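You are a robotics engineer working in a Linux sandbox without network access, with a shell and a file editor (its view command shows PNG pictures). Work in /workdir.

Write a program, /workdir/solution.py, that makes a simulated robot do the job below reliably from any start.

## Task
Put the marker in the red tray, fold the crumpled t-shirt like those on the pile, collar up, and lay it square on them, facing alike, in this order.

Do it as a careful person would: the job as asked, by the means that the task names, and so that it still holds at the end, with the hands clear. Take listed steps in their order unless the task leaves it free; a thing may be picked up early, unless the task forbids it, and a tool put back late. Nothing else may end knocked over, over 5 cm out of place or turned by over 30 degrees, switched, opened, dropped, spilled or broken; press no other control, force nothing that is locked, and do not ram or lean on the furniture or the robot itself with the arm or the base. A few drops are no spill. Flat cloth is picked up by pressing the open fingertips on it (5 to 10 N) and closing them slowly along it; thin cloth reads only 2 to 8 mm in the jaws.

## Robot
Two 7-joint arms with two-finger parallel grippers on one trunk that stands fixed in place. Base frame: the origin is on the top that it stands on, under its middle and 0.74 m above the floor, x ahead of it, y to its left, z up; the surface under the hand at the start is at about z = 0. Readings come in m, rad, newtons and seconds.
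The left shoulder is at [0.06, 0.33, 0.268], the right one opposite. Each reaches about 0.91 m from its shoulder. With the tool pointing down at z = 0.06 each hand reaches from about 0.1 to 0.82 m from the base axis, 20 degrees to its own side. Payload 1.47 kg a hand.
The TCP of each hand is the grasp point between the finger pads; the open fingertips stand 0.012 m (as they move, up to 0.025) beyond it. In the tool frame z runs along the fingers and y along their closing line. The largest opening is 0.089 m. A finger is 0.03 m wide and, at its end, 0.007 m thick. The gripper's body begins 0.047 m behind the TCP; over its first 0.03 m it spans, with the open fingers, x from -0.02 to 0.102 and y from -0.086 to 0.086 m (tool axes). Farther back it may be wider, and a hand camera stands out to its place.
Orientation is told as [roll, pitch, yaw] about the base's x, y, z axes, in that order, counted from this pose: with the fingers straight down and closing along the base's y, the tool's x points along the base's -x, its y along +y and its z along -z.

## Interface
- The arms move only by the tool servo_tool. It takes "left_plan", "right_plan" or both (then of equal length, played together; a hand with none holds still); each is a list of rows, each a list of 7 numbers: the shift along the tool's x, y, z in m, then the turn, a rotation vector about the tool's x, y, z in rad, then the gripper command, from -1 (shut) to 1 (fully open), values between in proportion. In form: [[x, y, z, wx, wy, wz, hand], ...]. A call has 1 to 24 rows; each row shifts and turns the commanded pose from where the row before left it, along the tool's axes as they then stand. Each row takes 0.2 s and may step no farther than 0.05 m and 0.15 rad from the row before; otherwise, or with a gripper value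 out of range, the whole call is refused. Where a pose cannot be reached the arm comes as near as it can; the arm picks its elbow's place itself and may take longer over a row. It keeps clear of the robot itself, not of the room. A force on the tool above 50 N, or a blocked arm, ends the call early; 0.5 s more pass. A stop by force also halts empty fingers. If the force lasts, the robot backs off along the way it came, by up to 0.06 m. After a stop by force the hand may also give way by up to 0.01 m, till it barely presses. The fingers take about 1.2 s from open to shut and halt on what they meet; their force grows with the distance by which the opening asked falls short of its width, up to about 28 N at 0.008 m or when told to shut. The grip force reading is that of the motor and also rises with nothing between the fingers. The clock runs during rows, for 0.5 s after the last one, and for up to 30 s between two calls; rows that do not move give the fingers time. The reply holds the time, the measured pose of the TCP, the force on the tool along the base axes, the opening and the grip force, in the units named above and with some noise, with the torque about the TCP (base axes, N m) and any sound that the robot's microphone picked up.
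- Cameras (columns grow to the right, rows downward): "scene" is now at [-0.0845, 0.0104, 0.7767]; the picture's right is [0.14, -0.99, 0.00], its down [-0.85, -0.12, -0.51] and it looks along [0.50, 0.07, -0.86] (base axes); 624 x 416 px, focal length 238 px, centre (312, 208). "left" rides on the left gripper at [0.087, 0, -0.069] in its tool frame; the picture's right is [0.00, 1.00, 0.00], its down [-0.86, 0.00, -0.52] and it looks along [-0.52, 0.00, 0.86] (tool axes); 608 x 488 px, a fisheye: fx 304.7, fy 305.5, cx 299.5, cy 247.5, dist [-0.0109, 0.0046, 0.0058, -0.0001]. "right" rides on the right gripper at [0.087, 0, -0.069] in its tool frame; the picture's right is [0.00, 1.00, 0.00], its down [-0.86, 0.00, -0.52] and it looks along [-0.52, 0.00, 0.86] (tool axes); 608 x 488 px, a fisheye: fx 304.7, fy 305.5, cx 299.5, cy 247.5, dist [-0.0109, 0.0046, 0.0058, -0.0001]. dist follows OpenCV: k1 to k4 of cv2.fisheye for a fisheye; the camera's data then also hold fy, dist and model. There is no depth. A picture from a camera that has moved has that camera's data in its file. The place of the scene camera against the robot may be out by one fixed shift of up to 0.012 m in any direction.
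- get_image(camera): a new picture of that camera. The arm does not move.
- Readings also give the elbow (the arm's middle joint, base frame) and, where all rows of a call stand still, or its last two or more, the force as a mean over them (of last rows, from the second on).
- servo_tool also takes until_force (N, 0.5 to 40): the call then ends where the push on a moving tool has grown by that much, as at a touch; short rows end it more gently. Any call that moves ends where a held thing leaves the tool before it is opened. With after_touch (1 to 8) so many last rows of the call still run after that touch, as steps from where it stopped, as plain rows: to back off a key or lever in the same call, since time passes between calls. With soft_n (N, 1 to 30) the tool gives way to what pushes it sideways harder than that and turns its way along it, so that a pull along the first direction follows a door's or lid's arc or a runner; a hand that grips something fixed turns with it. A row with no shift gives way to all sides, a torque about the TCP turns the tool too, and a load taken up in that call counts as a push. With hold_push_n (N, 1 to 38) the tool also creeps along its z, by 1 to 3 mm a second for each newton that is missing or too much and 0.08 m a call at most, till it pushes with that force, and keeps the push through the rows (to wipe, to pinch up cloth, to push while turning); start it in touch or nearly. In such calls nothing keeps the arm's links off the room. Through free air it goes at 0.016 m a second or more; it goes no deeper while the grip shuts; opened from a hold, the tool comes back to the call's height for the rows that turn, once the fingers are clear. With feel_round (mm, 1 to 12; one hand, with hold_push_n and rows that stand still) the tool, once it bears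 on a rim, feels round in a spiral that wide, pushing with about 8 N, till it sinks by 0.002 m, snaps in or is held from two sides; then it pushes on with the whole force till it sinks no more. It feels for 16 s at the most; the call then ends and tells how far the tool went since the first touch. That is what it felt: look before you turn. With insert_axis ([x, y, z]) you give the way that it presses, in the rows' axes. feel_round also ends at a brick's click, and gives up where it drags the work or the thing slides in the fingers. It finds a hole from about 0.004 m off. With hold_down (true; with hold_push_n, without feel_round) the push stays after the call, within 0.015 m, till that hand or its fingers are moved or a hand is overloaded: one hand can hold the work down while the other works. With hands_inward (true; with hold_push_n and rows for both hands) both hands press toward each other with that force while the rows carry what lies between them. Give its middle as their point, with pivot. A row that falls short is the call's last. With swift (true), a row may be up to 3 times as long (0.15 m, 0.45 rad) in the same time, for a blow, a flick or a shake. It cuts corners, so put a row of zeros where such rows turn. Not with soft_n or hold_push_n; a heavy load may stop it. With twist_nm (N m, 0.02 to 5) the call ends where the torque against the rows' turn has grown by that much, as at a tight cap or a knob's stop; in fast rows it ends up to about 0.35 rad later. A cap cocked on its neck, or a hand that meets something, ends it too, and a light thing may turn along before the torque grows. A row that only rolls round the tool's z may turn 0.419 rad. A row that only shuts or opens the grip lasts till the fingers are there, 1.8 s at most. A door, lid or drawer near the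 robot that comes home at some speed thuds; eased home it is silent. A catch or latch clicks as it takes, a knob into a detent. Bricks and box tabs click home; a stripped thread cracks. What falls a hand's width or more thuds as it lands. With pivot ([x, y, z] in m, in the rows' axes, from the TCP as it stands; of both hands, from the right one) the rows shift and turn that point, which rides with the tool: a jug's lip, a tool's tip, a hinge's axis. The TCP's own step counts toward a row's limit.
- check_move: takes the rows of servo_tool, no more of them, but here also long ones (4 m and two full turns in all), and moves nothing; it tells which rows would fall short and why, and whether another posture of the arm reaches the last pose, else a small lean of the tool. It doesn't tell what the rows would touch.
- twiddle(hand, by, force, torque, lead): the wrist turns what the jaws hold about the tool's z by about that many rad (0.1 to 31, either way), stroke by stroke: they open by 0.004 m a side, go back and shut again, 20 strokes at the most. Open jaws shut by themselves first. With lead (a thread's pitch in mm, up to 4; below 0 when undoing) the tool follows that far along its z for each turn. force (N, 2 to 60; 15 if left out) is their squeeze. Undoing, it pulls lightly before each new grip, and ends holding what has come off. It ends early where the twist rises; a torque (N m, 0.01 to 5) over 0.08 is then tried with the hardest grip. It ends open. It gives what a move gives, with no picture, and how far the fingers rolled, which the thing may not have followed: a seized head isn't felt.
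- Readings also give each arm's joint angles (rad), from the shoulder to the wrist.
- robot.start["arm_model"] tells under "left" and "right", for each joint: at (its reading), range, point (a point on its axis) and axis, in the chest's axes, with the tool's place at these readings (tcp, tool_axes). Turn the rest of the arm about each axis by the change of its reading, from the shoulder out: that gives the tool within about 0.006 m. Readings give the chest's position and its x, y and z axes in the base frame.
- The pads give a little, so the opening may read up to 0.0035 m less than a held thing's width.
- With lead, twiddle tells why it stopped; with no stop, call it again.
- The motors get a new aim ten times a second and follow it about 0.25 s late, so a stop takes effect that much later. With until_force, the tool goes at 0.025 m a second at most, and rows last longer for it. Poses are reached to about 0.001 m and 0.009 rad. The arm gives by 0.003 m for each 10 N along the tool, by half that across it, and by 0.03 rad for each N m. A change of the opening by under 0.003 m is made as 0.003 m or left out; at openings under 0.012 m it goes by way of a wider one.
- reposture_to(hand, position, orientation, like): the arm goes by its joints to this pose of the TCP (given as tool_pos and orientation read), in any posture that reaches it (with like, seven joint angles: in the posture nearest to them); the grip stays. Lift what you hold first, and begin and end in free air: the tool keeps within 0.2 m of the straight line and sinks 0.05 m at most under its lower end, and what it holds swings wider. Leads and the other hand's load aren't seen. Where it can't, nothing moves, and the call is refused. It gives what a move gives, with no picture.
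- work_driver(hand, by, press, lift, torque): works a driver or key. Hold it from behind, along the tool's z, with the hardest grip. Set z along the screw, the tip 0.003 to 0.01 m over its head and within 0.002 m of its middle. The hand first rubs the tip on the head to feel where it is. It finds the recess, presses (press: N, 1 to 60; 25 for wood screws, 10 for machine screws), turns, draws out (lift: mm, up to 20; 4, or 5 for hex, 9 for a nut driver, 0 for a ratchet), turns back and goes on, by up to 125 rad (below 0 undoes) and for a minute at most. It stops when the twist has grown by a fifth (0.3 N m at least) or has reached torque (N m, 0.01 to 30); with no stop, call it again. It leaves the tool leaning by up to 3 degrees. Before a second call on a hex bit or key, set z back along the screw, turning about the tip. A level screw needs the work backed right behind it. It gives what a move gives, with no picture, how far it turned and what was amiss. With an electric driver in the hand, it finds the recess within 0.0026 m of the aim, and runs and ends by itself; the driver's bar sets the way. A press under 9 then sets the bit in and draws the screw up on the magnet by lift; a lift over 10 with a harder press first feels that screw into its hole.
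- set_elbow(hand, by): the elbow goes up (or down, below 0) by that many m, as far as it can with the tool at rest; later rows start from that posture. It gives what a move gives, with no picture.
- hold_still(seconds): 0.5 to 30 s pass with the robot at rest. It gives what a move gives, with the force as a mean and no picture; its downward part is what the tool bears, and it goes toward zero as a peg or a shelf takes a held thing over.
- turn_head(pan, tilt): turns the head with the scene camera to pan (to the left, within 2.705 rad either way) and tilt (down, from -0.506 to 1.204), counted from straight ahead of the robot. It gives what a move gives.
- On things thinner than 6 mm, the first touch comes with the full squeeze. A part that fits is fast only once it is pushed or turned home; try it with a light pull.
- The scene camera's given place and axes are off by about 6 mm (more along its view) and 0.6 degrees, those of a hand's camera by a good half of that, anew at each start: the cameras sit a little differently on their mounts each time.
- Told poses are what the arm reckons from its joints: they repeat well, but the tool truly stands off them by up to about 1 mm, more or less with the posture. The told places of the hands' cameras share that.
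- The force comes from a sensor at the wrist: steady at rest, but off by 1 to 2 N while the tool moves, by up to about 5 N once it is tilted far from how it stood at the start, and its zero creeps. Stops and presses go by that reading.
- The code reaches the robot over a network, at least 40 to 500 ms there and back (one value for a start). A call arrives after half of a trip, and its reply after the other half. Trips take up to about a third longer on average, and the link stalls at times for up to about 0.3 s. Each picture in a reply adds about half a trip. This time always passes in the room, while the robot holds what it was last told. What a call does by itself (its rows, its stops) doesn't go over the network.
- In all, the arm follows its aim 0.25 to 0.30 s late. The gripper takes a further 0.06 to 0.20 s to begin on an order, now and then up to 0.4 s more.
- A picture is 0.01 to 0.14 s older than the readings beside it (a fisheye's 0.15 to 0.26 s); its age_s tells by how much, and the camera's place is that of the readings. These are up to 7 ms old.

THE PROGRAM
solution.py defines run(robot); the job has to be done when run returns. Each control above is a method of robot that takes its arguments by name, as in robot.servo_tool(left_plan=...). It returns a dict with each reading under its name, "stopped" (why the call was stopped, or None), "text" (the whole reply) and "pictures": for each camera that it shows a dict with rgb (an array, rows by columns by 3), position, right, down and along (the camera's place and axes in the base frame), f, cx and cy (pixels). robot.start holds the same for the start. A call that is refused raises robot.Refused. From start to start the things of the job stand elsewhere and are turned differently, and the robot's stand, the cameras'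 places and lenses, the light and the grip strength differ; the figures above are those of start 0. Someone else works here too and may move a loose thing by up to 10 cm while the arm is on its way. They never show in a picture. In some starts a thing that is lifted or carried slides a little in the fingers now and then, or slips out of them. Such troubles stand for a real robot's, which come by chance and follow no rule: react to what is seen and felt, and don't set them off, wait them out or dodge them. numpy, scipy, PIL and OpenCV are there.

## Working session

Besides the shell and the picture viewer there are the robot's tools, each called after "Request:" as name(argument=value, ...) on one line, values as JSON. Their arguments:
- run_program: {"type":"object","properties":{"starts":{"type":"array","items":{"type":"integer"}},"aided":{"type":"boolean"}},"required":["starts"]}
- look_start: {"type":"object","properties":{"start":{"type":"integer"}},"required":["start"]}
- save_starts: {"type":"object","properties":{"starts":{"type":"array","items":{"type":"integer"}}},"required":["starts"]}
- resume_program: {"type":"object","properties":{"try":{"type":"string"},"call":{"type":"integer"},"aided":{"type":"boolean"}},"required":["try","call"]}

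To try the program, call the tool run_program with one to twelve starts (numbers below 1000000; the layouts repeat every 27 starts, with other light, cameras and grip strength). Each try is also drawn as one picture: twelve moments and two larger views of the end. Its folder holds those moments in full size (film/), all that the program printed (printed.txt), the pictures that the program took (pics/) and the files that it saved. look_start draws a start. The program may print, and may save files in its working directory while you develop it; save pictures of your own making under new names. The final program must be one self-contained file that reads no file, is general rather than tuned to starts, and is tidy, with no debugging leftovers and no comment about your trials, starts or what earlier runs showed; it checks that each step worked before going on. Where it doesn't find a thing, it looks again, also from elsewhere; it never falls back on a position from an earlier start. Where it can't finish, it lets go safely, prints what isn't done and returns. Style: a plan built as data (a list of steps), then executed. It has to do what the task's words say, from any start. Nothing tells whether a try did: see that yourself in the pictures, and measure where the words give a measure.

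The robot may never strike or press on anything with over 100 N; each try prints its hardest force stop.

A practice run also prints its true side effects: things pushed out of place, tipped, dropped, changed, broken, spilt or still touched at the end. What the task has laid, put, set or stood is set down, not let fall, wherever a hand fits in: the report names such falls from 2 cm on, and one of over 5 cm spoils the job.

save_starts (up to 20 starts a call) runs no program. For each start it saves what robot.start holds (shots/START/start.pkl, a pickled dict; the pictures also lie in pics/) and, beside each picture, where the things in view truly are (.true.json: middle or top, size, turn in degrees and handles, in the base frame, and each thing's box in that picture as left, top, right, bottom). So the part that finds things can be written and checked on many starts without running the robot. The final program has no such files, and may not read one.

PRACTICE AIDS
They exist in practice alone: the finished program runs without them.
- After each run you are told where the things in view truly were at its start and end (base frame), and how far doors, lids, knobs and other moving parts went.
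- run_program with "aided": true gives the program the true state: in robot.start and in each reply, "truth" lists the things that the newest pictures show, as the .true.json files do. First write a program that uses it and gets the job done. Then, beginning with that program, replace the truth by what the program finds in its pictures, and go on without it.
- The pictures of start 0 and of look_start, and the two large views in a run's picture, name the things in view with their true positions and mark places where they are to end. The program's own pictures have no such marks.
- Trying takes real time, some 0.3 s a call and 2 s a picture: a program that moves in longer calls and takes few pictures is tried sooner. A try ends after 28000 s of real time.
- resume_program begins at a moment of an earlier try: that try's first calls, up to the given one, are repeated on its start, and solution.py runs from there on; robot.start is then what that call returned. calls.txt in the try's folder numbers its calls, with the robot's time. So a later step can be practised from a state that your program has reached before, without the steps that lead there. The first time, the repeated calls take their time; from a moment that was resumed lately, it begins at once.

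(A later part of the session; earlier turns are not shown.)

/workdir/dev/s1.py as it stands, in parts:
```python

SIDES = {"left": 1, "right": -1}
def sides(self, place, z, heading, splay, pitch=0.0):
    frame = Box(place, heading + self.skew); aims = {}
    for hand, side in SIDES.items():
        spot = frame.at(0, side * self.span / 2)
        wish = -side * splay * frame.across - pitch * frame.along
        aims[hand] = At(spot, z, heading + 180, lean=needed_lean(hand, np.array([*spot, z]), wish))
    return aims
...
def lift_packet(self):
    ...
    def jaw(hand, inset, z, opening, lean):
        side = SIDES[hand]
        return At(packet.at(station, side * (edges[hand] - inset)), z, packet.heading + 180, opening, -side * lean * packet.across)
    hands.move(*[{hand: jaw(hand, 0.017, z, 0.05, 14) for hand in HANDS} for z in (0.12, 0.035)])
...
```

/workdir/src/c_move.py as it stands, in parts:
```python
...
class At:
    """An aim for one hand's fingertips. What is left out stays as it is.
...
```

```bash
cd /workdir; sed -n 296,412p src/d_job.py; cat dev/hook.py; cat tools/build.py; cat tools/mock.py; cat tools/lg.sh tools/o.py tools/m.py
```

```text
        self.check_hold("left", "right")
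        dbg_picture(self, "scene")
        hands.move(held((self.edge + 0.03, 0.10), 0.42, 75), held((0.33, 0.11), 0.28, 70),
                   held((self.edge - 0.31, 0.14), 0.30, 68))
        dbg_picture(self, "scene")
        hands.move({"left": At((0.28, 0.31), 0.05), "right": At(z=0.2)})
        hands.move({"left": At(grip=0.06)})
        hands.move({"left": At(z=0.16)}, {"left": At((self.edge - 0.09, 0.12), 0.25, 180, PINCH)})
        self.check_hold("right")

    def take_hem(self):
        hands = self.hands
        seen = Silhouette([hands.picture("left")], self.edge, self.pile)
        dbg_picture(self, "scene")
        tip, heading = corner_grip(blobs(seen.cloth, 0.01)[0], unit(-22), 0.0)
        corner, match = seen.fit(along_polyline(HEM_CORNER, 0.005), Box(tip, heading + 45), 0.025, 24)
        dbg("hem corner", tip, heading, corner.middle, corner.heading, match)
        if match < 0.8:
            raise Trouble("no corner of the hem lies flat")
        self.pinch({"left": (corner.at(-0.02, 0.022), corner.heading + 180, corner.heading + 135)}, 0.025)

    def tension(self):
        """How hard the cloth between the hands pulls."""
        line = unit(heading_of(self.hands.tip("left") - self.hands.tip("right")))
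        forces = self.hands.reading["right_contact_force"], self.hands.reading["left_contact_force"]
        return np.subtract(*forces)[:2] @ line / 2

    def spread(self):
        """Hang the shirt out beyond the table's edge and draw it back over the edge, which smooths it."""
        hands = self.hands
        span = 0.56
        right = max(self.collar_place(), self.tray.y_range()[1] + 0.03) + 0.105
        out = self.edge + 0.12

        def curtain(x, z, aside=0.0, slack=0.0):
            return {"left": At((x, right - aside + span - slack), z, 270), "right": At((x, right - aside), z, 270)}

        hands.move({"left": At(hands.tip("left")[:2] + (0.03, 0.08), 0.2), "right": At((0.32, right - 0.10), 0.30)},
                   curtain(0.52, 0.53, 0.10, 0.01))
        self.check_hold("left", "right")
        hands.move(curtain(out + 0.03, 0.53, 0.06), curtain(out, 0.40, 0.015))
        dbg("tension", self.tension())
        span += np.clip((1.3 - self.tension()) / STRETCH, -0.025, 0.015)
        for hand in HANDS:
            hands.raise_elbow(hand)
        dbg_picture(self, "scene")
        left = right + span
        hands.move({"left": At((self.edge + 0.06, left), 0.075), "right": At((self.edge + 0.06, right), 0.055)},
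                   {"left": At((0.38, left), 0.075), "right": At((0.30, right + 0.005), 0.055)})
        (left_x, left_z), (right_x, right_z) = ([np.interp(self.edge, TABLE_DEPTHS, values)
                                                 for values in CURTAIN_ENDS[hand]] for hand in HANDS)
        hands.move({"left": At((left_x, left), left_z), "right": At((right_x, right + 0.003), right_z)})
        hands.move({"left": At((max(left_x, 0.205), left - 0.004), 0.135), "right": At((0.14, right + 0.007), 0.165)})
        self.check_hold("left", "right")
        self.shirt = Box.between((0.255, right - 0.105), (np.interp(self.edge, TABLE_DEPTHS, HEM_PLACES), left))

    def flap_path(self, side, stations, grips, folds, arc):
        """Waypoints that carry a side's flap over its fold line; `arc` holds shares of the way and of the height."""
        waypoints = []
        for share, lift in arc:
            waypoint = {}
            for hand in HANDS:
                end = 2 * folds[hand] - grips[hand] + FOLD_ALLOWANCE
                place = self.shirt.at(stations[hand], side * (grips[hand] + share * (end - grips[hand])))
                height = FOLD_FLOORS[hand] * min(1, 0.5 + share) + lift * (grips[hand] - folds[hand])
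                waypoint[hand] = At(place, height)
            waypoints.append(waypoint)
        return waypoints

    def fold_near_side(self):
        hands = self.hands
        seen = Silhouette([hands.picture("right")], self.edge, self.pile)
        collar, match = seen.fit(along_polyline(FAR_HALF[:6]), self.shirt, 0.06, 4)
        self.shirt = Box.between(collar.middle, self.shirt.at(SHIRT_LENGTH, 0))
        dbg("near side", self.shirt.middle, self.shirt.heading, match)
        if match < 0.6:
            raise Trouble("the shirt's shoulder does not lie flat")
        stations = {hand: self.shirt.local(hands.tip(hand)[:2])[0] for hand in HANDS}
        grips = {hand: CURTAIN_GRIPS[hand][1] for hand in HANDS}
        folds = {hand: STRIP_WIDTHS[hand] / 2 for hand in HANDS}
        arc = ((0.65, 0.65), (0.93, 0.5), (1.05, 0.27), (1.0, 0.0))
        hands.move(*self.flap_path(1, stations, grips, folds, arc), speed=0.12)
        self.check_hold("left", "right")
        dbg_picture(self, "right")
        self.let_go({"left": -SWEEP * self.shirt.across})

    # ---- the far side

    def room(self, frame, station):
        """How far out from a frame's axis, on its far side, the fingers still stand on the table."""
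        return (self.edge - 0.03 - frame.at(station, 0)[0]) / -frame.across[0]

    def look_at_far_side(self):
        seen = self.silhouette()
        collar, match = seen.fit(along_polyline(NECKLINE), self.shirt, 0.04, 6)
        shirt = Box.between(collar.middle, (self.seam_frame(seen) or self.shirt).at(SHIRT_LENGTH, 0))
        stations = np.arange(0.06, 0.62, 0.015)
        near = straight_line(stations, seen.border(shirt, stations, 1))
        dbg("far side", shirt.middle, shirt.heading, match, near and near([0.1, 0.65]))
        if match < 0.7 or near is None:
            raise Trouble("the shirt does not lie flat")
        self.shirt = shirt
        self.folds = {hand: STRIP_WIDTHS[hand] - near(FAR_GRIPS[hand][0]) for hand in HANDS}
        self.far_parts = {hand: shirt for hand in HANDS}

    def seam_frame(self, seen):
        """Where the shirt would lie, going by the hem end of its far seam alone; None if that is not seen."""
        ends = seen.border(self.shirt, np.arange(0.55, 0.65, 0.01), -1)
        if np.isfinite(ends).sum() < 4:
            return None
        dbg("seam", np.round(ends, 3))
        return Box(self.shirt.at(0, HALF_HEM - np.nanmedian(ends)), self.shirt.heading)

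    def haul_in(self):
        """Where the far side hangs over the edge, a pleat along its fold line brings it on to the table."""
        hands, shirt = self.hands, self.shirt
        short = {hand: grip - self.room(shirt, station) for hand, (station, grip) in FAR_GRIPS.items()}


# ======== development hooks
import time, json, pickle, base64, traceback, builtins
np.set_printoptions(precision=4, suppress=True, linewidth=200)
def log(*a):
    with open('log.txt', 'a') as f: builtins.print(*a, file=f)
def print(*a):
    log('PRINT', *a); builtins.print(*a)
class Spy:
    def __init__(s, robot):
        s.r = robot; s.start = robot.start; s.Refused = robot.Refused; s.n = FIRST_CALL; s.t0 = time.time()
    def __getattr__(s, name):
        f = getattr(s.r, name)
        def call(**kw):
            r = f(**kw); s.n += 1
            if name == 'get_image':
                c = r['pictures'][kw['camera']]; tag = 'c%03d_%s' % (s.n, kw['camera'])
                cv2.imwrite(tag + '.png', c['rgb'][:, :, ::-1])
                json.dump({k: (v.tolist() if hasattr(v, 'tolist') else v) for k, v in c.items() if k != 'rgb'}, open(tag + '.json', 'w'))
                log('[%d] pic' % s.n, tag, c.get('age_s'))
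                for t in r.get('truth', []) or []:
                    if isinstance(t, dict) and 'own_corners' in t: log('      TRUTH', {k: v for k, v in t.items() if k in ('own_corners', 'corners', 'neck', 'top_z')})
            elif 'left_tool_pos' in r:
                log('[%d] %s rows=%s t=%.1f real=%.0f %s' % (s.n, name, len(kw.get('left_plan') or kw.get('right_plan') or []), r['clock'], time.time() - s.t0, (r['stopped'] or '')[:150]))
                for h in HANDS:
                    if h + '_plan' in kw or kw.get('hand') == h:
                        log('     ', h[0], r[h + '_tool_pos'], np.round(np.degrees(r[h + '_orientation'])).tolist(), 'F', r[h + '_contact_force'], 'w', r[h + '_gripper_width'], 'q', np.round(r[h + '_joint angles'], 2).tolist(), 'E', r[h + '_elbow'][0] if h + '_elbow' in r else '')
            return r
        return call
_note = Hands.note
def note(self, reply):
    before = dict(self.state); out = _note(self, reply)
    for h in HANDS:
        if before[h] is not self.state[h] and not reply['stopped']: log('   SHORT', h, before[h], self.state[h], reply['text'][:300].replace('\n', ' | '))
    return out
Hands.note = note
def plain(v):
    if isinstance(v, Box): return ('Box', v.middle.tolist(), float(v.heading), float(v.length), float(v.width))
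    if isinstance(v, np.ndarray): return ('np', v.tolist()) if v.size < 100 else None
    if isinstance(v, dict): return {k: plain(x) for k, x in v.items()}
    if isinstance(v, (np.floating, np.integer, np.bool_)): return float(v)
    return v if isinstance(v, (int, float, str, type(None))) else None
def unplain(v):
    if isinstance(v, tuple): return Box(*v[1:]) if v[0] == 'Box' else np.array(v[1])
    if isinstance(v, dict): return {k: unplain(x) for k, x in v.items()}
    return v
def dbg(*a): log('PRINT', *a)
def dbg_picture(job, camera): job.hands.picture(camera)
def dbg_state(job, name):
    log('STATE', job.hands.robot.n, name, repr((plain({k: v for k, v in vars(job).items() if k != 'hands'}), plain(job.hands.state))))
def dbg_restore(job, index):
    if STATE:
        vars(job).update(unplain(STATE[0])); job.hands.state = unplain(STATE[1])
    return [s.action.__name__ for s in PLAN].index(FIRST_STEP)
_run = run
def run(robot):
    global STATE, FIRST_CALL, FIRST_STEP
    if RESUMES: _, STATE, FIRST_CALL, FIRST_STEP = min(RESUMES, key=lambda r: abs(r[0] - robot.start['clock']))
    try: _run(Spy(robot))
    except Exception: print(traceback.format_exc()[-900:])
# usage: build.py [final | try call[:statecall] [step] ...] [extra.py]  -> solution.py
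import sys,re,glob
src=''.join(open(f).read() for f in sorted(glob.glob('src/*.py')))
a=sys.argv[1:]; extra=[x for x in a if x.endswith('.py')]; a=[x for x in a if not x.endswith('.py')]
if a==['final']:
    out=re.sub(r'(?m)^ *dbg.*\n','',src); out=re.sub(r'\n{4,}','\n\n\n',out)
else:
    tail='\nSTATE=None\nFIRST_CALL=0\nFIRST_STEP="get_ready"\nRESUMES=[]\n'
    while a:
        run,call=a[:2]; a=a[2:]; call,_,sc=call.partition(':'); sc=sc or call
        L=open('runs/%s/log.txt'%run).readlines()
        _,n,name,st=[l for l in L if l.startswith('STATE %s '%sc)][-1].split(' ',3)
        if a and not a[0][0].isdigit(): name=a.pop(0)
        t=re.search(r' t=([0-9.]+)',[l for l in L if l.startswith('[%s] '%call)][0]).group(1)
        tail+='STATE=%s\nFIRST_CALL=%s\nFIRST_STEP="%s"\nRESUMES.append((%s,STATE,FIRST_CALL,FIRST_STEP))\n'%(st.strip(),call,name,t)
    out=src+open('dev/hook.py').read()+tail+''.join(open(e).read() for e in extra)
open('solution.py','w').write(out)
compile(out,'s','exec')
import sys,os,pickle,inspect; sys.path.insert(0,'/workdir/tools'); sys.path.insert(0,'/workdir/dev')
import numpy as np, vis
from lib import Arm,MODEL,from_rpy,rpy,Rot
R5='/workdir/runs/005_start14/pics/'; R8='/workdir/runs/008_start14/pics/'
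CANNED={'survey':{'left':R5+'005_left','right':R5+'004_right'},'pick_marker':{'left':R5+'005_left'},'put_marker':{'left':R5+'005_left','right':R5+'004_right'},
 'take_sleeve':{'right':R5+'004_right'},'take_hem':{'left':R5+'015_left'},None:{'left':R8+'049_left','right':R8+'050_right','scene':R8+'048_scene'}}
if os.path.exists('/workdir/tools/canned.py'): exec(open('/workdir/tools/canned.py').read())
def seg(a,b,c,d):
    t=np.linspace(0,1,9)[:,None]; P=a+t*(b-a); Q=c+t*(d-c)
    return np.linalg.norm(P[:,None]-Q[None],axis=2).min()
class Mock:
    class Refused(Exception): pass
    def __init__(s,state=None):
        s.start=pickle.load(open('/workdir/shots/14/start.pkl','rb')); s.t=0
        s.arm={h:Arm(MODEL[h]) for h in MODEL}; s.p={h:np.array(s.start[h+'_tool_pos']) for h in MODEL}
        s.R={h:from_rpy(s.start[h+'_orientation']) for h in MODEL}; s.q={h:np.array(s.start[h+'_joint angles']) for h in MODEL}; s.w={h:0.089 for h in MODEL}
        if state:
            for h in MODEL:
                s.p[h],s.R[h]=G['tool_pose'](np.array(state[h][1])); s.w[h]=max(state[h][1][6],0.003); s.q[h]=s.arm[h].ik(s.p[h],s.R[h],[0,-0.4,0,1.9,0,1.5,0],300)[0]
            s.start=s.reply()
    def step(s): return [f.function for f in inspect.stack() if f.filename=='sol' and f.function not in('call','run','attempt','_run')]
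    def reply(s,stopped=None):
        r={'clock':s.t,'stopped':stopped,'text':''}
        for h in MODEL: r.update({h+'_tool_pos':s.p[h].round(4).tolist(),h+'_orientation':rpy(s.R[h]).tolist(),h+'_gripper_width':s.w[h],h+'_contact_force':[0,0,0],h+'_joint angles':s.q[h].tolist(),h+'_finger_force':0})
        return r
    def reposture_to(s,hand,position,orientation,like):
        s.p[hand]=np.array(position); s.R[hand]=from_rpy(orientation); s.q[hand],e=s.arm[hand].ik(s.p[hand],s.R[hand],like,300); s.t+=4
        return s.reply()
    def links(s,h):
        c,C,P,A=s.arm[h].fk(s.q[h]); b=P[0]*[1,1,0]
        return [(b,P[0],0.06),(P[0],P[3],0.06),(P[3],P[4],0.05),(P[4],P[6],0.05),(P[6],c-0.06*C[:,2],0.045),(c-0.07*C[:,2],c-0.07*C[:,2]+0.08*C[:,0],0.025),(c-0.06*C[:,2],c+0.02*C[:,2],0.02)]
    def servo_tool(s,until_force=None,**k):
        plans={h:k[h+'_plan'] for h in MODEL if h+'_plan' in k}; n=len(next(iter(plans.values()))); assert 1<=n<=24
        worst={}; gap=(1,); names=s.step()
        for i in range(n):
            for h,rows in plans.items():
                r=rows[i]; assert np.linalg.norm(r[:3])<=0.05 and np.linalg.norm(r[3:6])<=0.15,r
                s.p[h]=s.p[h]+s.R[h]@r[:3]; s.R[h]=s.R[h]@Rot.from_rotvec(r[3:6]).as_matrix()
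                s.w[h]=max((r[6]+1)*0.0445,0.02 if any("marker" in x for x in names) else 0.006)
                s.q[h],e=s.arm[h].ik(s.p[h],s.R[h],s.q[h])
                if e>0.002: worst[h]=(round(e,3),s.p[h].round(2),s.q[h].round(2))
            for h in MODEL:
                ex=s.arm[h].fk(s.q[h])[2][2][0]
                if ex<-0.085: worst[h+' elbow']=min(worst.get(h+' elbow',0),round(float(ex),3))
            L,R=s.links('left'),s.links('right')
            gap=min([gap]+[(round(seg(a,b,c,d)-r1-r2,3),i1,i2) for i1,(a,b,r1) in enumerate(L) for i2,(c,d,r2) in enumerate(R)])
        s.t+=0.2*n+0.6
        if worst or gap[0]<0.05: print('MOCK',names[-1],worst,gap)
        if until_force:
            for h in plans:
                if s.p[h][2]<0.028 and "push" not in names: s.p[h][2]=0.028; s.t+=1.2; return s.reply('touch')
        return s.reply()
    def set_elbow(s,hand,by):
        import math
        d=s.p[hand][:2]-[0.06,0.33 if hand=='left' else -0.33]; q=s.q[hand].copy(); q[0]=math.atan2(d[1],d[0])*(-1 if hand=='left' else 1); q[2]=q[4]=0
        s.q[hand]=s.arm[hand].ik(s.p[hand],s.R[hand],q,200)[0]; return s.reply()
    def turn_head(s,**k): return s.reply()
    def hold_still(s,seconds): s.t+=seconds; return s.reply()
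    def get_image(s,camera):
        f=None
        for name in s.step():
            f=f or CANNED.get(name,{}).get(camera)
        if isinstance(f,list): f=f.pop(0) if len(f)>1 else f[0]
        return {'pictures':{camera:vis.load((f or CANNED[None][camera])+'.png')}}
G={}; exec(compile(open('/workdir/solution.py').read(),'sol','exec'),G)
os.makedirs('/tmp/mock',exist_ok=True); os.chdir('/tmp/mock'); os.system('rm -f /tmp/mock/*')
m=Mock(G['STATE'] and G['STATE'][1]); G['run'](m); print('time',m.t)
#!/bin/bash
# lg.sh run from_call
awk -v n=$2 '/^\[[0-9]+\]/{k=substr($1,2)+0} k>=n' runs/$1/log.txt | sed -E 's/^(STATE [0-9]+ [a-z_]+).*/\1/; s/stopped in row ([0-9]+) \(([a-z]+) hand\): the force on the tool changed.*/TOUCH/; s/servo_tool //; s/^ +/ /; s/, /,/g; s/ q \[[^]]*\]//' | awk '!(/TRUTH/ && $0==p){print} /TRUTH/{p=$0}' | cut -c1-190
import sys; sys.path.insert(0,'tools')
from vis import *
# usage: o.py z res x0 x1 y0 y1 cols files...
z,res=float(sys.argv[1]),float(sys.argv[2]); box=[float(a) for a in sys.argv[3:7]]; cols=int(sys.argv[7]); fs=sys.argv[8:]
def br(i): return np.clip(255*(i/255.)**0.7,0,255).astype(np.uint8)
mont([br(ortho(load(f),z,res=res,box=box)) for f in fs],'v/m1.png',cols,1,labels=[f[-32:] for f in fs])
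import sys,cv2; sys.path.insert(0,'/workdir/tools')
from mont import mont
mont([(255*(cv2.imread(f)[:430]/255.)**0.7).astype('uint8') for f in sys.argv[3:]],'/workdir/v/a.png',int(sys.argv[1]),float(sys.argv[2]),[f[-30:] for f in sys.argv[3:]])
```

```bash
cd /workdir; cat src/b_see.py; ls runs | tail -8; ls runs/025_start42 runs/025_start42/pics | tr '\n' ' '
```

```text
# ---------------------------------------------------------------- seeing

CELL = 0.002
GRID_X = np.arange(-0.10, 0.76, CELL)
GRID_Y = np.arange(-0.50, 0.92, CELL)
GRID = np.stack(np.meshgrid(GRID_X, GRID_Y, indexing="ij"), axis=-1)
MAST = (GRID[..., 0] < 0.07) & (np.abs(GRID[..., 1]) < 0.25)


def project(picture, points):
    """Pixel (column, row) of points in the base frame."""
    d = points - picture["position"]
    x, y, z = d @ picture["right"], d @ picture["down"], d @ picture["along"]
    if picture.get("model") == "fisheye":
        r = np.hypot(x, y) + 1e-9
        t = np.arctan2(r, z)
        scale = t * np.polyval([*picture["dist"][::-1], 1.0], t * t) / r
    else:
        scale = 1.0 / np.maximum(z, 1e-6)
    return (picture["cx"] + picture["f"] * scale * x,
            picture["cy"] + picture.get("fy", picture["f"]) * scale * y)


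def disc(radius):
    n = 2 * int(round(radius / CELL)) + 1
    return cv2.getStructuringElement(cv2.MORPH_ELLIPSE, (n, n))


def morph(mask, operation, radius):
    return cv2.morphologyEx(mask.astype(np.uint8), operation, disc(radius)) > 0


def blobs(mask, least_area):
    """Connected parts of a mask, the largest first."""
    count, labels, stats, _ = cv2.connectedComponentsWithStats(mask.astype(np.uint8))
    order = sorted(range(1, count), key=lambda i: -stats[i, cv2.CC_STAT_AREA])
    return [labels == i for i in order if stats[i, cv2.CC_STAT_AREA] * CELL ** 2 >= least_area]


def sample(image, points):
    """Values of a map of the table at (x, y) points."""
    cells = (np.asarray(points) - GRID[0, 0]) / CELL
    return ndimage.map_coordinates(image, np.moveaxis(cells, -1, 0), output=float, order=1, mode="nearest")


def outline(mask):
    """The outer boundary of a mask's largest part, as (x, y) points."""
    found = cv2.findContours(mask.astype(np.uint8), cv2.RETR_EXTERNAL, cv2.CHAIN_APPROX_NONE)[0]
    return max(found, key=cv2.contourArea)[:, 0, ::-1] * CELL + GRID[0, 0]


def long_axis(points):
    """Middle, heading, length and width of an elongated patch of points."""
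    middle = points.mean(axis=0)
    spread, axes = np.linalg.eigh(np.cov((points - middle).T))
    return middle, heading_of(axes[:, 1]), *np.sqrt(12 * spread[::-1])


class Box:
    """A rectangle on the table; its length lies along `heading`."""

    def __init__(self, middle, heading, length=0.0, width=0.0):
        self.middle, self.heading = np.array(middle, float), heading
        self.length, self.width = length, width
        self.along, self.across = unit(heading), unit(heading + 90)

    @classmethod
    def between(cls, start, toward):
        """A frame at one place that heads toward another."""
        return cls(start, heading_of(np.subtract(toward, start)))

    @classmethod
    def around(cls, points, near=0.0):
        """The smallest box round the points, with its length within 45 degrees of `near`."""
        angle = cv2.minAreaRect((points * 1000).astype(np.float32))[2]
        frame = cls((0, 0), nearest_turn(angle, near, 90))
        local = frame.local(points)
        low, high = local.min(axis=0), local.max(axis=0)
        return cls(frame.at(*(low + high) / 2), frame.heading, *(high - low))

    def at(self, along, across):
        return self.middle + along * self.along + across * self.across

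    def local(self, points):
        return (np.asarray(points) - self.middle) @ np.array([self.along, self.across]).T

    def moved(self, shift):
        return Box(self.middle + shift, self.heading, self.length, self.width)

    def y_range(self):
        half = (abs(self.along[1]) * self.length + abs(self.across[1]) * self.width) / 2
        return self.middle[1] - half, self.middle[1] + half

    def covers(self, points, margin=0.0):
        return np.all(np.abs(self.local(points)) <= np.array([self.length, self.width]) / 2 + margin, axis=-1)


class View:
    """A picture redrawn as a map of the level plane at `height`, with the table's colour taken out."""

    def __init__(self, picture, height=0.0):
        self.picture, self.height = picture, height
        rgb = np.asarray(picture["rgb"], np.float32)
        column, row = project(picture, np.dstack([GRID, np.full(GRID.shape[:2], height)]))
        self.seen = (column > 1) & (column < rgb.shape[1] - 2) & (row > 1) & (row < rgb.shape[0] - 2)
        if picture.get("model") == "fisheye":
            self.seen &= (np.hypot(column - picture["cx"], row - picture["cy"]) < 325) & (row < 420)
        flat = cv2.remap(rgb, column.astype(np.float32), row.astype(np.float32), cv2.INTER_LINEAR)
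        self.rgb = cv2.GaussianBlur(flat, (0, 0), 0.6) / self.white(rgb) + 1e-3
        red, green, blue = np.moveaxis(self.rgb, -1, 0)
        self.grey = self.rgb.mean(axis=-1)
        fingers = (self.grey < 0.3) & (blue < 1.2 * red) & (red < 1.4 * green) & (row > 240)
        self.seen &= ~morph(morph(fingers, cv2.MORPH_OPEN, 0.004), cv2.MORPH_DILATE, 0.006)
        self.blue = self.seen & (blue > 1.33 * red) & (blue > 1.15 * green) & (blue > 0.08)
        self.red = self.seen & (red > 1.7 * green) & (red > 1.7 * blue) & (green < 1.25 * blue) & (red > 0.2)
        warm = self.seen & (red > 1.35 * blue) & (green > 1.15 * blue) & (red > 0.3)
        self.yellow = warm & (green > 0.74 * red) & (green > 1.6 * blue)
        self.orange = warm & (green < 0.78 * red) & ~self.red

    @staticmethod
    def white(rgb):
        """The colour of the bright, nearly grey things in a picture: the table and the arms."""
        pixels = rgb[::4, ::4].reshape(-1, 3)
        pixels = pixels[(pixels.min(axis=1) > 0.72 * pixels.max(axis=1)) & (pixels.min(axis=1) > 40)]
        if len(pixels) < 100:
            return np.full(3, 180.0, np.float32)
        light = pixels.sum(axis=1)
        return np.median(pixels[light >= np.percentile(light, 60)], axis=0)

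    def cloth(self, edge):
        """Where cloth lies this side of the table's far edge, print included."""
        mask = morph(self.blue & (GRID[..., 0] < edge) & ~MAST, cv2.MORPH_OPEN, CELL)
        printed = morph(mask, cv2.MORPH_CLOSE, 0.02) & morph(self.orange, cv2.MORPH_DILATE, 0.07)
        return ndimage.binary_fill_holes(mask | printed)


def find_table_edge(view):
    """The x of the table's far edge: the farthest straight step from a bright top down to the floor."""
    neutral = view.rgb.min(axis=-1)
    step = np.zeros_like(neutral)
    step[3:-3] = neutral[:-6] - neutral[6:]
    bright = np.roll(neutral, 3, axis=0) > 0.6
    usable = morph(view.seen, cv2.MORPH_ERODE, 0.01) & (np.abs(GRID[..., 1] - 0.2) < 0.5)
    votes = (np.clip(step, 0, 0.3) * (bright & usable)).sum(axis=1) * (GRID_X > 0.3)
    votes = ndimage.uniform_filter1d(votes, 3)
    if votes.max() * CELL < 0.03:
        return None
    peak = np.flatnonzero(votes > 0.6 * votes.max())[-1]
    near = slice(peak - 8, peak + 4)
    return float(np.average(GRID_X[near], weights=votes[near] ** 2))


MARKER_LENGTH, MARKER_RADIUS, MARKER_CAP = 0.13, 0.01, 0.038


def find_marker(picture):
    """The marker as a Box: its yellow cap, and the way in which a barrel leads off from that."""
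    view = View(picture, MARKER_RADIUS)
    for cap in blobs(morph(view.yellow, cv2.MORPH_OPEN, CELL), 2.5e-4):
        middle, axis, length, width = long_axis(GRID[cap])
        if not (length < 0.06 and 0.012 < width < 0.035):
            continue
        light = np.minimum(view.rgb[..., 2], 1.3)
        best = None
        for heading in np.concatenate([axis + np.arange(-30, 31), axis + np.arange(150, 211)]):
            frame = Box(middle, heading)
            along, across = np.meshgrid(np.arange(0.026, 0.104, 0.003), np.arange(-0.015, 0.0151, 0.0015))
            strip = sample(light, frame.at(along[..., None], across[..., None]))
            slope = np.median(np.diff(strip, axis=0), axis=1)
            barrel = np.percentile(strip[7:14], 20)
            score = np.abs(slope).sum() * min(barrel, 0.7) ** 2
            if best is None or score > best[0]:
                best = score, frame
        frame = best[1]
        return Box(frame.at((MARKER_LENGTH - MARKER_CAP) / 2, 0), frame.heading, MARKER_LENGTH, 2 * MARKER_RADIUS)
    return None


def cloth_round(picture, marker):
    """Whether there is cloth where the fingers would stand beside the marker."""
    view = View(picture)
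    return view.blue[Box(marker.middle, marker.heading, 0.04, 0.07).covers(GRID)].mean() > 0.05


TRAY_RIM = 0.025


def find_tray(picture):
    view = View(picture, 0.8 * TRAY_RIM)
    for part in blobs(morph(view.red, cv2.MORPH_CLOSE, 0.006), 0.008):
        if (morph(part, cv2.MORPH_DILATE, 0.004) & ~view.seen).any():
            continue
        points = cv2.convexHull(GRID[part].astype(np.float32))[:, 0]
        return Box.around(points, long_axis(GRID[part])[1])
    return None


def find_prints(view):
    """Each chest print as a Box at its orange bar, heading from the collar toward the hem."""
    prints = []
    letters = view.seen & (view.rgb.min(axis=-1) > 0.45) & ~view.orange
    letters &= morph(view.blue, cv2.MORPH_CLOSE, 0.014)
    for bar in blobs(morph(view.orange & morph(view.blue, cv2.MORPH_CLOSE, 0.02), cv2.MORPH_CLOSE, 0.004), 4e-4):
        middle, axis, length, width = long_axis(GRID[bar])
        if length < 0.07 or width > 0.03:
            continue
        sides = [Box(middle + 0.03 * unit(axis + turn), axis + turn, 0.04, length) for turn in (90, -90)]
        collar_side = max(sides, key=lambda side: (letters & side.covers(GRID)).sum())
        prints.append(Box(middle, nearest_turn(collar_side.heading + 180, 0), width, length))
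    return prints


PILE_HEIGHT = 0.04


def find_pile(picture, edge, height=PILE_HEIGHT, apart_from=None):
    """The pile as a Box heading from its collar toward its fold."""
    view = View(picture, height - 0.008)
    cloth = view.cloth(edge)
    if apart_from is not None:
        cloth &= ~apart_from.covers(GRID, 0.002)
    for core in blobs(morph(cloth, cv2.MORPH_OPEN, 0.05), 0.07):
        marks = [mark for mark in find_prints(View(picture, height)) if sample(core, [mark.middle])[0] > 0.5]
        if not marks:
            continue
        rough = Box.around(GRID[core], marks[0].heading)
        if core.sum() * CELL ** 2 < 0.85 * rough.length * rough.width:
            continue
        local = rough.local(GRID[cloth & rough.covers(GRID, 0.035)])
        ends = np.percentile(local[np.abs(local[:, 1]) < rough.width / 2 - 0.02, 0], [0.1, 99.7])
        middle = rough.at(ends.mean(), 0)
        pile = Box(middle, rough.heading, ends[1] - ends[0], rough.width)
        if not (pile.covers(GRID, 0.005) & ~view.seen).any():
            return pile
    return None


def find_heap(picture, edge, pile):
    """The crumpled shirt: its mask and the print on it."""
    view = View(picture, 0.012)
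    parts = blobs(view.cloth(edge) & ~pile.covers(GRID, 0.02), 0.02)
    marks = [mark for mark in find_prints(view) if parts and sample(parts[0], [mark.middle])[0] > 0.5]
    return (parts[0], marks[0]) if marks else None


def sleeve_grip(heap, mark, from_tip):
    """On the heap, the sleeve leads off sideways from the print. Gives a spot just inside its upper edge,
    the heading from there toward the hem, and the heading from the print toward the sleeve."""
    border = outline(heap)
    sideways = mark.local(border)[:, 1]
    out = mark.across * np.sign(sideways.max() + sideways.min())
    tip = border[np.argmax(border @ (out - 0.5 * mark.along))]
    ring = border[np.abs(np.linalg.norm(border - tip, axis=1) - from_tip) < CELL]
    on_edge = ring[np.argmin(ring @ mark.along)]
    heading = heading_of(tip - on_edge)
    inward = max((1, -1), key=lambda turn: unit(heading + 90 * turn) @ mark.along)
    return on_edge + 0.022 * unit(heading + 90 * inward), heading + 68 * inward, heading_of(out)


def corner_grip(cloth, toward, inset=0.028):
    """A spot just inside the corner of a mask that lies farthest along `toward`, and the way it points."""
    points = GRID[cloth]
    reach = points @ toward
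    tip = points[reach > reach.max() - 0.006].mean(axis=0)
    heading = heading_of(tip - points[np.linalg.norm(points - tip, axis=1) < 0.06].mean(axis=0))
    return tip - inset * unit(heading), heading


# Half of a flat t-shirt's outline, from the neck to the hem: (down from the collar, out from the middle).
CUT = np.array([(0.022, 0.0), (0.016, 0.045), (0.0, 0.077), (0.012, 0.090), (0.048, 0.215), (0.138, 0.383),
                (0.282, 0.320), (0.265, 0.252), (0.675, 0.242)])
SHIRT_LENGTH, HALF_HEM = CUT[-1]
FAR_HALF = CUT * [1, -1]
NECKLINE = np.vstack([CUT[3:0:-1], FAR_HALF[:5]])


def along_polyline(corners, spacing=0.008):
    return np.concatenate([np.linspace(a, b, max(2, int(np.linalg.norm(b - a) / spacing)), endpoint=False)
                           for a, b in zip(corners, corners[1:])])


class Silhouette:
    """The cloth seen in several pictures, and those parts of its border that lie against the bare table."""

    def __init__(self, pictures, edge, pile, height=0.004):
        views = [View(picture, height) for picture in pictures]
        nearness = [view.seen / np.linalg.norm(GRID - view.picture["position"][:2], axis=-1).clip(0.01)
                    for view in views]
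        best = np.argmax(nearness, axis=0)
        self.cloth = np.choose(best, [view.cloth(edge) for view in views])
        self.known = np.any([view.seen for view in views], axis=0) & (GRID[..., 0] < edge - 0.004) & ~MAST
        if pile is not None:
            self.known &= ~pile.covers(GRID, 0.025)
        self.cloth &= self.known
        bare = self.known & ~self.cloth
        self.depth = CELL * (ndimage.distance_transform_edt(~bare) - ndimage.distance_transform_edt(~self.cloth))

    def fit(self, model, guess, reach=0.1, turn=12):
        """Where an outline given in a Box's own axes lies near that Box, and the share of it that matches."""
        def placed(pose):
            return Box(pose[:2], pose[2]).at(model[:, :1], model[:, 1:])

        def misses(pose):
            points = placed(pose)
            return sample(self.depth, points) * sample(self.known, points)

        worth = self.known * (np.exp(-(self.depth / 0.008) ** 2) - 0.35)
        shifts = np.mgrid[-reach:reach:0.007, -reach:reach:0.007].reshape(2, -1).T
        best = -np.inf
        for heading in guess.heading + np.arange(-turn, turn + 1, 2.0):
            scores = sample(worth, placed([*guess.middle, heading]) + shifts[:, None]).sum(axis=1)
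            if scores.max() > best:
                best, pose = scores.max(), np.array([*guess.middle + shifts[scores.argmax()], heading])
        play = np.array([0.01, 0.01, 2.5])
        pose = optimize.least_squares(misses, pose, loss="soft_l1", f_scale=0.003, x_scale=play,
                                      bounds=(pose - play, pose + play)).x
        visible = sample(self.known, placed(pose)) > 0.9
        match = np.mean(np.abs(misses(pose))[visible] < 0.012) if visible.sum() >= 20 else 0.0
        return Box(pose[:2], pose[2]), match

    def border(self, frame, stations, side):
        """How far from the frame's axis the cloth ends on one side, at each station; NaN where it is not seen."""
        steps = np.arange(0, 0.45, CELL / 2)
        found = []
        for station in stations:
            ray = frame.at(station, side * steps[:, None])
            on_cloth = np.flatnonzero(sample(self.cloth, ray[:-5]) > 0.5)
            ends_in_view = len(on_cloth) and sample(self.known, ray[[on_cloth[-1] + 4]])[0] > 0.99
            found.append(steps[on_cloth[-1] + 1] if ends_in_view else np.nan)
        return np.array(found)


def straight_line(stations, values):
    """A line through values that may have gaps and strays, as a function; None with too few of them."""
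    good = np.isfinite(values)
    if good.sum() < 6:
        return None
    stations, values = stations[good], values[good]
    first, second = np.triu_indices(len(values), 3)
    slope = np.median((values[second] - values[first]) / (stations[second] - stations[first]))
    return np.poly1d([slope, np.median(values - slope * stations)])
023_start108
023_start109
023_start110
023_start111
024_start34
024_start47
025_start31
025_start42
runs/025_start42: c003_left.json c003_left.png c004_right.json c004_right.png c006_left.json c006_left.png c008_left.json c008_left.png c009_left.json c009_left.png c015_right.json c015_right.png c020_left.json c020_left.png c022_left.json c022_left.png c024_right.json c024_right.png c030_right.json c030_right.png c032_right.json c032_right.png c033_left.json c033_left.png c039_scene.json c039_scene.png c041_scene.json c041_scene.png c045_left.json c045_left.png c046_scene.json c046_scene.png c054_scene.json c054_scene.png c058_right.json c058_right.png c060_right.json c060_right.png c064_left.json c064_left.png c065_right.json c065_right.png c073_left.json c073_left.png c074_right.json c074_right.png c080_scene.json c080_scene.png c081_left.json c081_left.png c082_right.json c082_right.png c084_scene.json c084_scene.png c087_left.json c087_left.png c088_right.json c088_right.png c090_left.json c090_left.png c096_left.json c096_left.png c102_left.json c102_left.png c107_scene.json c107_scene.png c109_scene.json c109_scene.png c111_scene.json c111_scene.png c113_scene.json c113_scene.png c115_scene.json c115_scene.png c120_left.json c120_left.png c122_right.json c122_right.png c128_right.json c128_right.png c134_left.json c134_left.png c140_left.json c140_left.png calls.txt film film.png log.txt pics printed.txt solution.py  runs/025_start42/pics: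 000_left.json 000_left.png 000_right.json 000_right.png 000_scene.json 000_scene.png 004_left.json 004_left.png 005_right.json 005_right.png 007_left.json 007_left.png 010_left.json 010_left.png 011_left.json 011_left.png 019_right.json 019_right.png 025_left.json 025_left.png 028_left.json 028_left.png 030_right.json 030_right.png 038_right.json 038_right.png 041_right.json 041_right.png 042_left.json 042_left.png 050_scene.json 050_scene.png 052_scene.json 052_scene.png 057_left.json 057_left.png 058_scene.json 058_scene.png 068_scene.json 068_scene.png 073_right.json 073_right.png 075_right.json 075_right.png 081_left.json 081_left.png 082_right.json 082_right.png 092_left.json 092_left.png 093_right.json 093_right.png 101_scene.json 101_scene.png 102_left.json 102_left.png 103_right.json 103_right.png 105_scene.json 105_scene.png 108_left.json 108_left.png 109_right.json 109_right.png 111_left.json 111_left.png 118_left.json 118_left.png 126_left.json 126_left.png 132_scene.json 132_scene.png 134_scene.json 134_scene.png 136_scene.json 136_scene.png 138_scene.json 138_scene.png 140_scene.json 140_scene.png 145_left.json 145_left.png 147_right.json 147_right.png 154_right.json 154_right.png 161_left.json 161_left.png 168_left.json 168_left.png 
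```

```bash
cd /workdir; python3 - <<'E'
s=open('dev/s1.py').read()
s=s.replace('SIDES = {"left": 1, "right": -1}','SIDES = {"left": 1, "right": -1}\nSIDE_YAWS = {"left": 180, "right": 360}')
s=s.replace('At(spot, z, heading + 180,','At(spot, z, heading + SIDE_YAWS[hand],').replace('z, packet.heading + 180, opening','z, packet.heading + SIDE_YAWS[hand], opening')
open('dev/s1.py','w').write(s)
E
cat /tmp/y.py; cat tools/canned.py; grep -n "^STATE \(102\|111\) " runs/025_start42/log.txt runs/025_start31/log.txt | cut -c1-1500; grep -n -B1 -A1 "^\[101\]" runs/025_start42/log.txt | cut -c1-200; sed -n 98,104p runs/025_start42/calls.txt
```

```text
class Silhouette:
    def __init__(s,*a): pass
    def border(s,f,st,side): return np.full(len(st),0.132)
def check_stack(self): pass
PLAN=[s._replace(action=globals().get(s.action.__name__,s.action),retry_from=None) for s in PLAN]
S=os.environ.get('S','6'); R='/workdir/runs/%s/'%{'6':'020_start6','4':'019_start4'}[S]
def both(a,b): return {'left':R+'c%03d_left'%a,'right':R+'c%03d_right'%b}
CANNED.update({'survey':both(3,4),'pick_marker':{'left':[R+'c005_left',R+'c007_left']},'put_marker':both(18,13),'check_marker':both(18,13),'take_heap':both(21,20),'take_hem':both(33,0),
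 'fold_near_side':both(0,46),'look_at_far_side':both(51,52),'haul_in':both(60,61),'lift_shoulders':both(73,74) if S=='4' else both(60,61)})
runs/025_start42/log.txt:273:STATE 102 lift_packet ({'edge': 0.5729071052434109, 'tray': ('Box', [0.4065786645401568, -0.28782585038505837], 167.00537872314453, 0.20102441137511629, 0.11003127178770852), 'pile': ('Box', [0.39100000000000046, 0.4210000000000008], 0.0, 0.3460000000000003, 0.27800000000000025), 'tray_home': ('Box', [0.40836988586626194, -0.20806503640415586], 166.45205688476562, 0.20052559608457532, 0.1101016797068195), 'pile_home': ('Box', [0.28039088909843246, 0.5930968824972223], 1.6365771293640137, 0.3450338270599281, 0.27760100259135856), 'shirt': ('Box', [0.27152623349876565, -0.1599409284742201], 86.71161435183262, 0.0, 0.0), 'folds': {'left': 0.11988226010101008, 'right': 0.13587152777777778}, 'far_parts': {'left': ('Box', [0.27152623349876565, -0.1599409284742201], 86.71161435183262, 0.0, 0.0), 'right': ('Box', [0.27152623349876565, -0.1599409284742201], 86.71161435183262, 0.0, 0.0)}, 'span': 0.2211500894773775, 'skew': 1.548749855325127, 'hem': ('Box', [0.32826459717774986, 0.19659009741564404], 98.8653555117862, 0.0, 0.0), 'packet': ('Box', [0.34632232954568093, 0.07147500582668279], -78.68061281368671, 0.3532, 0.28190476190476194), 'from_print': ('Box', [-0.06019131424812431, 0.003241598730694456], -0.07694741772451152, 0.0, 0.0), 'hold': None}, {'left': ('np', [0.41529071052434113, 0.42310618042563, 0.42, 180.0, 4.0, 0.0, 0.089]), 'right': ('np', [0.38, -0.03, 0.42, 180.0, 3.0, 0.0, 0.05])})
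runs/025_start31/log.txt:299:STATE 111 lift_packet ({'edge': 0.47149508663610995, 'tray': ('Box', [0.25765439527255607, -0.2722809719651133], 171.3843536376953, 0.20996721682768119, 0.11103576646090224), 'pile': ('Box', [0.3829052121552895, 0.4350961806393412], 1.1233028173446655, 0.3394930969823316, 0.2715948542836406), 'tray_home': ('Box', [0.243183156618912, -0.20859739173137262], 171.17961883544922, 0.21092401781187303, 0.11122069142896082), 'pile_home': ('Box', [0.19000000000000028, 0.595000000000001], 0.0, 0.3360000000000003, 0.27000000000000024), 'shirt': ('Box', [0.2418922805042724, -0.14375558558890833], 86.24393129809654, 0.0, 0.0), 'folds': {'left': 0.14633333333333332, 'right': 0.13166666666666665}, 'far_parts': {'left': ('Box', [0.17852867912540835, -0.1395957754609794], 86.24393129809654, 0.0, 0.0), 'right': ('Box', [0.10500955799794429, -0.1347692571127898], 86.24393129809654, 0.0, 0.0)}, 'span': 0.2190004185917115, 'skew': 1.018097376017522, 'hem': ('Box', [0.3064869443779601, 0.19903746666997188], 99.57555627194996, 0.0, 0.0), 'packet': ('Box', [0.31323188856335576, 0.08649047368595916], -80.99738242573353, 0.3638, 0.27749999999999997), 'from_print': ('Box', [-0.062115906927517436, -0.00721464520850278], -0.6291736482802577, 0.0, 0.0), 'hold': None}, {'left': ('np', [0.40514950866361105, 0.43486122545222416, 0.42, 180.0, 4.0, 0.0, 0.089]), 'right': ('np', [0.38, -0.03, 0.42, 180.0, 3.0, 0.0, 0.05])})
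267-      l [0.322, 0.5962, 0.1591] [-0.0, -0.0, 90.0] F [0.0, 0.2, -0.9] w 0.0889 q [0.36, -0.51, -1.09, 2.47, -0.55, 1.0, -1.93] E -0.039
268:[101] servo_tool rows=12 t=202.8 real=1098 
269-      l [0.4123, 0.4232, 0.4436] [-0.0, 4.0, -180.0] F [-0.5, 0.0, -0.6] w 0.0889 q [0.11, -0.39, -0.27, 1.8, -0.09, 1.65, -0.16] E -0.003
98 194.0 s servo_tool
99 197.9 s servo_tool
100 199.8 s servo_tool
101 202.8 s servo_tool
102 203.0 s get_image
103 207.2 s servo_tool
104 209.7 s servo_tool
```

```bash
cd /workdir; python3 tools/build.py 025_start42 101:102 dev/s1.py /tmp/y.py; python3 tools/mock.py; grep -E "^ +[lr] |^\[" /tmp/mock/log.txt | cut -c1-170 | head -60
```

```text
Done: the marker is in the tray, and the shirt lies folded on the pile.
time 33.4
[102] pic c102_left 0.184
[103] pic c103_right 0.178
[104] servo_tool rows=16 t=3.8 real=0 
      l [0.4457, 0.1915, 0.0593] [14.0, 0.0, 101.0] F [0, 0, 0] w 0.05 q [0.29, 0.23, 0.0, 2.26, 0.15, 0.87, -1.19] E 
      r [0.2083, 0.144, 0.0593] [14.0, 0.0, -79.0] F [0, 0, 0] w 0.05 q [0.64, 0.4, 0.71, 2.18, -0.8, 0.69, 0.16] E 
[105] servo_tool rows=3 t=6.2 real=0 touch
      l [0.4457, 0.1915, 0.028] [14.0, 0.0, 101.0] F [0, 0, 0] w 0.05 q [0.29, 0.33, 0.01, 2.27, 0.16, 0.77, -1.21] E 
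[106] servo_tool rows=3 t=8.6 real=0 touch
      r [0.2083, 0.144, 0.028] [14.0, 0.0, -79.0] F [0, 0, 0] w 0.05 q [0.7, 0.51, 0.63, 2.17, -0.93, 0.64, 0.27] E 
[107] servo_tool rows=5 t=10.2 real=0 
      l [0.4396, 0.1904, 0.0258] [23.0, 0.0, 101.0] F [0, 0, 0] w 0.018000000000000002 q [0.25, 0.39, 0.02, 2.14, 0.21, 0.98, -1.25] E 
      r [0.2146, 0.1453, 0.0258] [23.0, 0.0, -79.0] F [0, 0, 0] w 0.018000000000000002 q [0.81, 0.47, 0.56, 2.19, -1.11, 0.68, 0.46] E 
[108] servo_tool rows=1 t=11.0 real=0 
      l [0.4396, 0.1904, 0.0258] [23.0, 0.0, 101.0] F [0, 0, 0] w 0.006 q [0.25, 0.39, 0.02, 2.14, 0.21, 0.98, -1.25] E 
      r [0.2146, 0.1453, 0.0258] [23.0, 0.0, -79.0] F [0, 0, 0] w 0.006 q [0.81, 0.47, 0.56, 2.19, -1.11, 0.68, 0.46] E 
[109] pic c109_left 0.184
[110] pic c110_right 0.178
[111] servo_tool rows=3 t=12.2 real=0 
      l [0.4431, 0.1766, 0.1032] [20.0, -10.0, 100.0] F [0, 0, 0] w 0.006 q [0.36, 0.28, 0.0, 2.04, 0.04, 1.21, -1.03] E 
      r [0.2166, 0.1311, 0.1031] [20.0, 10.0, -77.0] F [0, 0, 0] w 0.006 q [0.58, 0.15, 0.69, 2.39, -0.83, 0.42, 0.2] E 
[112] pic c112_scene 0.025
[113] pic c113_left 0.184
[114] pic c114_right 0.178
[115] servo_tool rows=11 t=15.0 real=0 
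      l [0.4676, 0.0176, 0.3792] [10.0, -9.0, 116.0] F [0, 0, 0] w 0.006 q [0.57, 0.39, 0.07, 1.07, 0.05, 1.9, -0.46] E 
      r [0.2756, -0.0777, 0.3792] [-9.0, 9.0, -64.0] F [0, 0, 0] w 0.006 q [0.69, -0.4, 0.02, 2.0, 0.21, 1.65, -1.32] E 
[116] pic c116_scene 0.025
[117] servo_tool rows=19 t=19.4 real=0 
      l [0.5923, 0.5328, 0.3644] [11.0, 1.0, -180.0] F [0, 0, 0] w 0.006 q [-0.2, 0.46, -0.39, 1.06, 0.35, 1.73, -0.51] E 
      r [0.5859, 0.2956, 0.3552] [50.0, -16.0, -7.0] F [0, 0, 0] w 0.006 q [0.69, 0.74, 0.23, 1.05, 0.34, 0.55, -2.57] E 
[118] pic c118_scene 0.025
[119] servo_tool rows=13 t=22.6 real=0 
      l [0.4365, 0.5344, 0.2108] [15.0, -15.0, 178.0] F [0, 0, 0] w 0.006 q [-0.13, 0.18, -0.45, 1.86, 0.15, 1.48, -0.63] E 
      r [0.4341, 0.3035, 0.2098] [25.0, 9.0, 2.0] F [0, 0, 0] w 0.006 q [0.82, 0.81, 0.2, 1.05, 0.28, 1.05, -2.31] E 
[120] pic c120_scene 0.025
[121] servo_tool rows=11 t=25.4 real=0 
      l [0.2928, 0.5378, 0.078] [23.0, -0.0, 180.0] F [0, 0, 0] w 0.006 q [-0.27, -0.02, -0.62, 2.52, 0.29, 0.97, -1.09] E 
      r [0.2928, 0.3041, 0.078] [23.0, -0.0, -0.0] F [0, 0, 0] w 0.006 q [1.09, 0.66, 0.13, 1.72, 0.19, 0.4, -2.12] E 
[122] pic c122_scene 0.025
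[123] servo_tool rows=1 t=26.2 real=1 
      l [0.2928, 0.5378, 0.078] [23.0, -0.0, 180.0] F [0, 0, 0] w 0.05 q [-0.27, -0.02, -0.62, 2.52, 0.29, 0.97, -1.09] E 
      r [0.2928, 0.3041, 0.078] [23.0, -0.0, -0.0] F [0, 0, 0] w 0.05 q [1.09, 0.66, 0.13, 1.72, 0.19, 0.4, -2.12] E 
[124] servo_tool rows=15 t=29.8 real=1 
      l [0.3576, 0.5102, 0.3199] [6.0, 1.0, -180.0] F [0, 0, 0] w 0.05 q [-0.22, -0.43, -0.31, 2.17, -0.03, 1.42, -0.5] E 
      r [0.3501, 0.1698, 0.3199] [3.0, 5.0, -67.0] F [0, 0, 0] w 0.05 q [1.18, 0.27, -0.18, 1.47, 0.09, 1.31, -0.97] E 
[125] servo_tool rows=15 t=33.4 real=1 
      l [0.3992, 0.44, 0.445] [-0.0, 2.0, 180.0] F [0, 0, 0] w 0.05 q [-0.15, -0.36, -0.12, 1.78, -0.03, 1.69, -0.27] E 
      r [0.3787, -0.03, 0.445] [0.0, 3.0, 180.0] F [0, 0, 0] w 0.05 q [1.14, -0.1, -0.33, 1.53, -0.07, 1.67, 0.8] E 
```

```bash
cd /workdir; python3 tools/build.py 025_start42 101:102 025_start31 110:111 dev/s1.py
```

```text
(no output)
```

Request:
resume_program(try="025_start42", call=101, aided=true)

```text
start 42: the program ran to its end; ended at 246 s after 26 calls; force stops 0; side effects: shirt pile was pushed out of place; picture: runs/026_start42/film.png
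truly, at the start (base frame, m): marker middle [0.528, 0.467, 0.01], turned 92.0 degrees; red tray top [0.408, -0.206, 0.004], turned 76.0 degrees; blue work t-shirt middle [0.352, 0.154, 0.02], its own corners (two of the hem, then the upper outer ends) [[0.428, -0.099, 0.01], [0.367, 0.095, 0.001], [0.333, 0.195, 0.02], [0.362, -0.111, 0.006]], the middle of its top edge [0.324, 0.108, 0.002], 25% lying open; red tray middle [0.408, -0.206, 0.013], turned 76.0 degrees
truly, at the end (base frame, m): marker middle [0.41, -0.293, 0.014], turned 166.0 degrees; red tray top [0.406, -0.286, 0.004], turned 76.0 degrees; blue work t-shirt middle [0.41, 0.415, 0.053], its own corners (two of the hem, then the upper outer ends) [[0.273, 0.375, 0.046], [0.276, 0.463, 0.05], [0.357, 0.538, 0.057], [0.429, 0.329, 0.048]], the middle of its top edge [0.233, 0.423, 0.041], 28% lying open; folded blue t-shirt middle [0.385, 0.419, 0.029], turned 90.0 degrees; folded blue t-shirt middle [0.379, 0.414, 0.01], turned 88.0 degrees
Done: the marker is in the tray, and the shirt lies folded on the pile.
```

```bash
cd /workdir; ls runs | tail -2
```

```text
025_start42
026_start42
```

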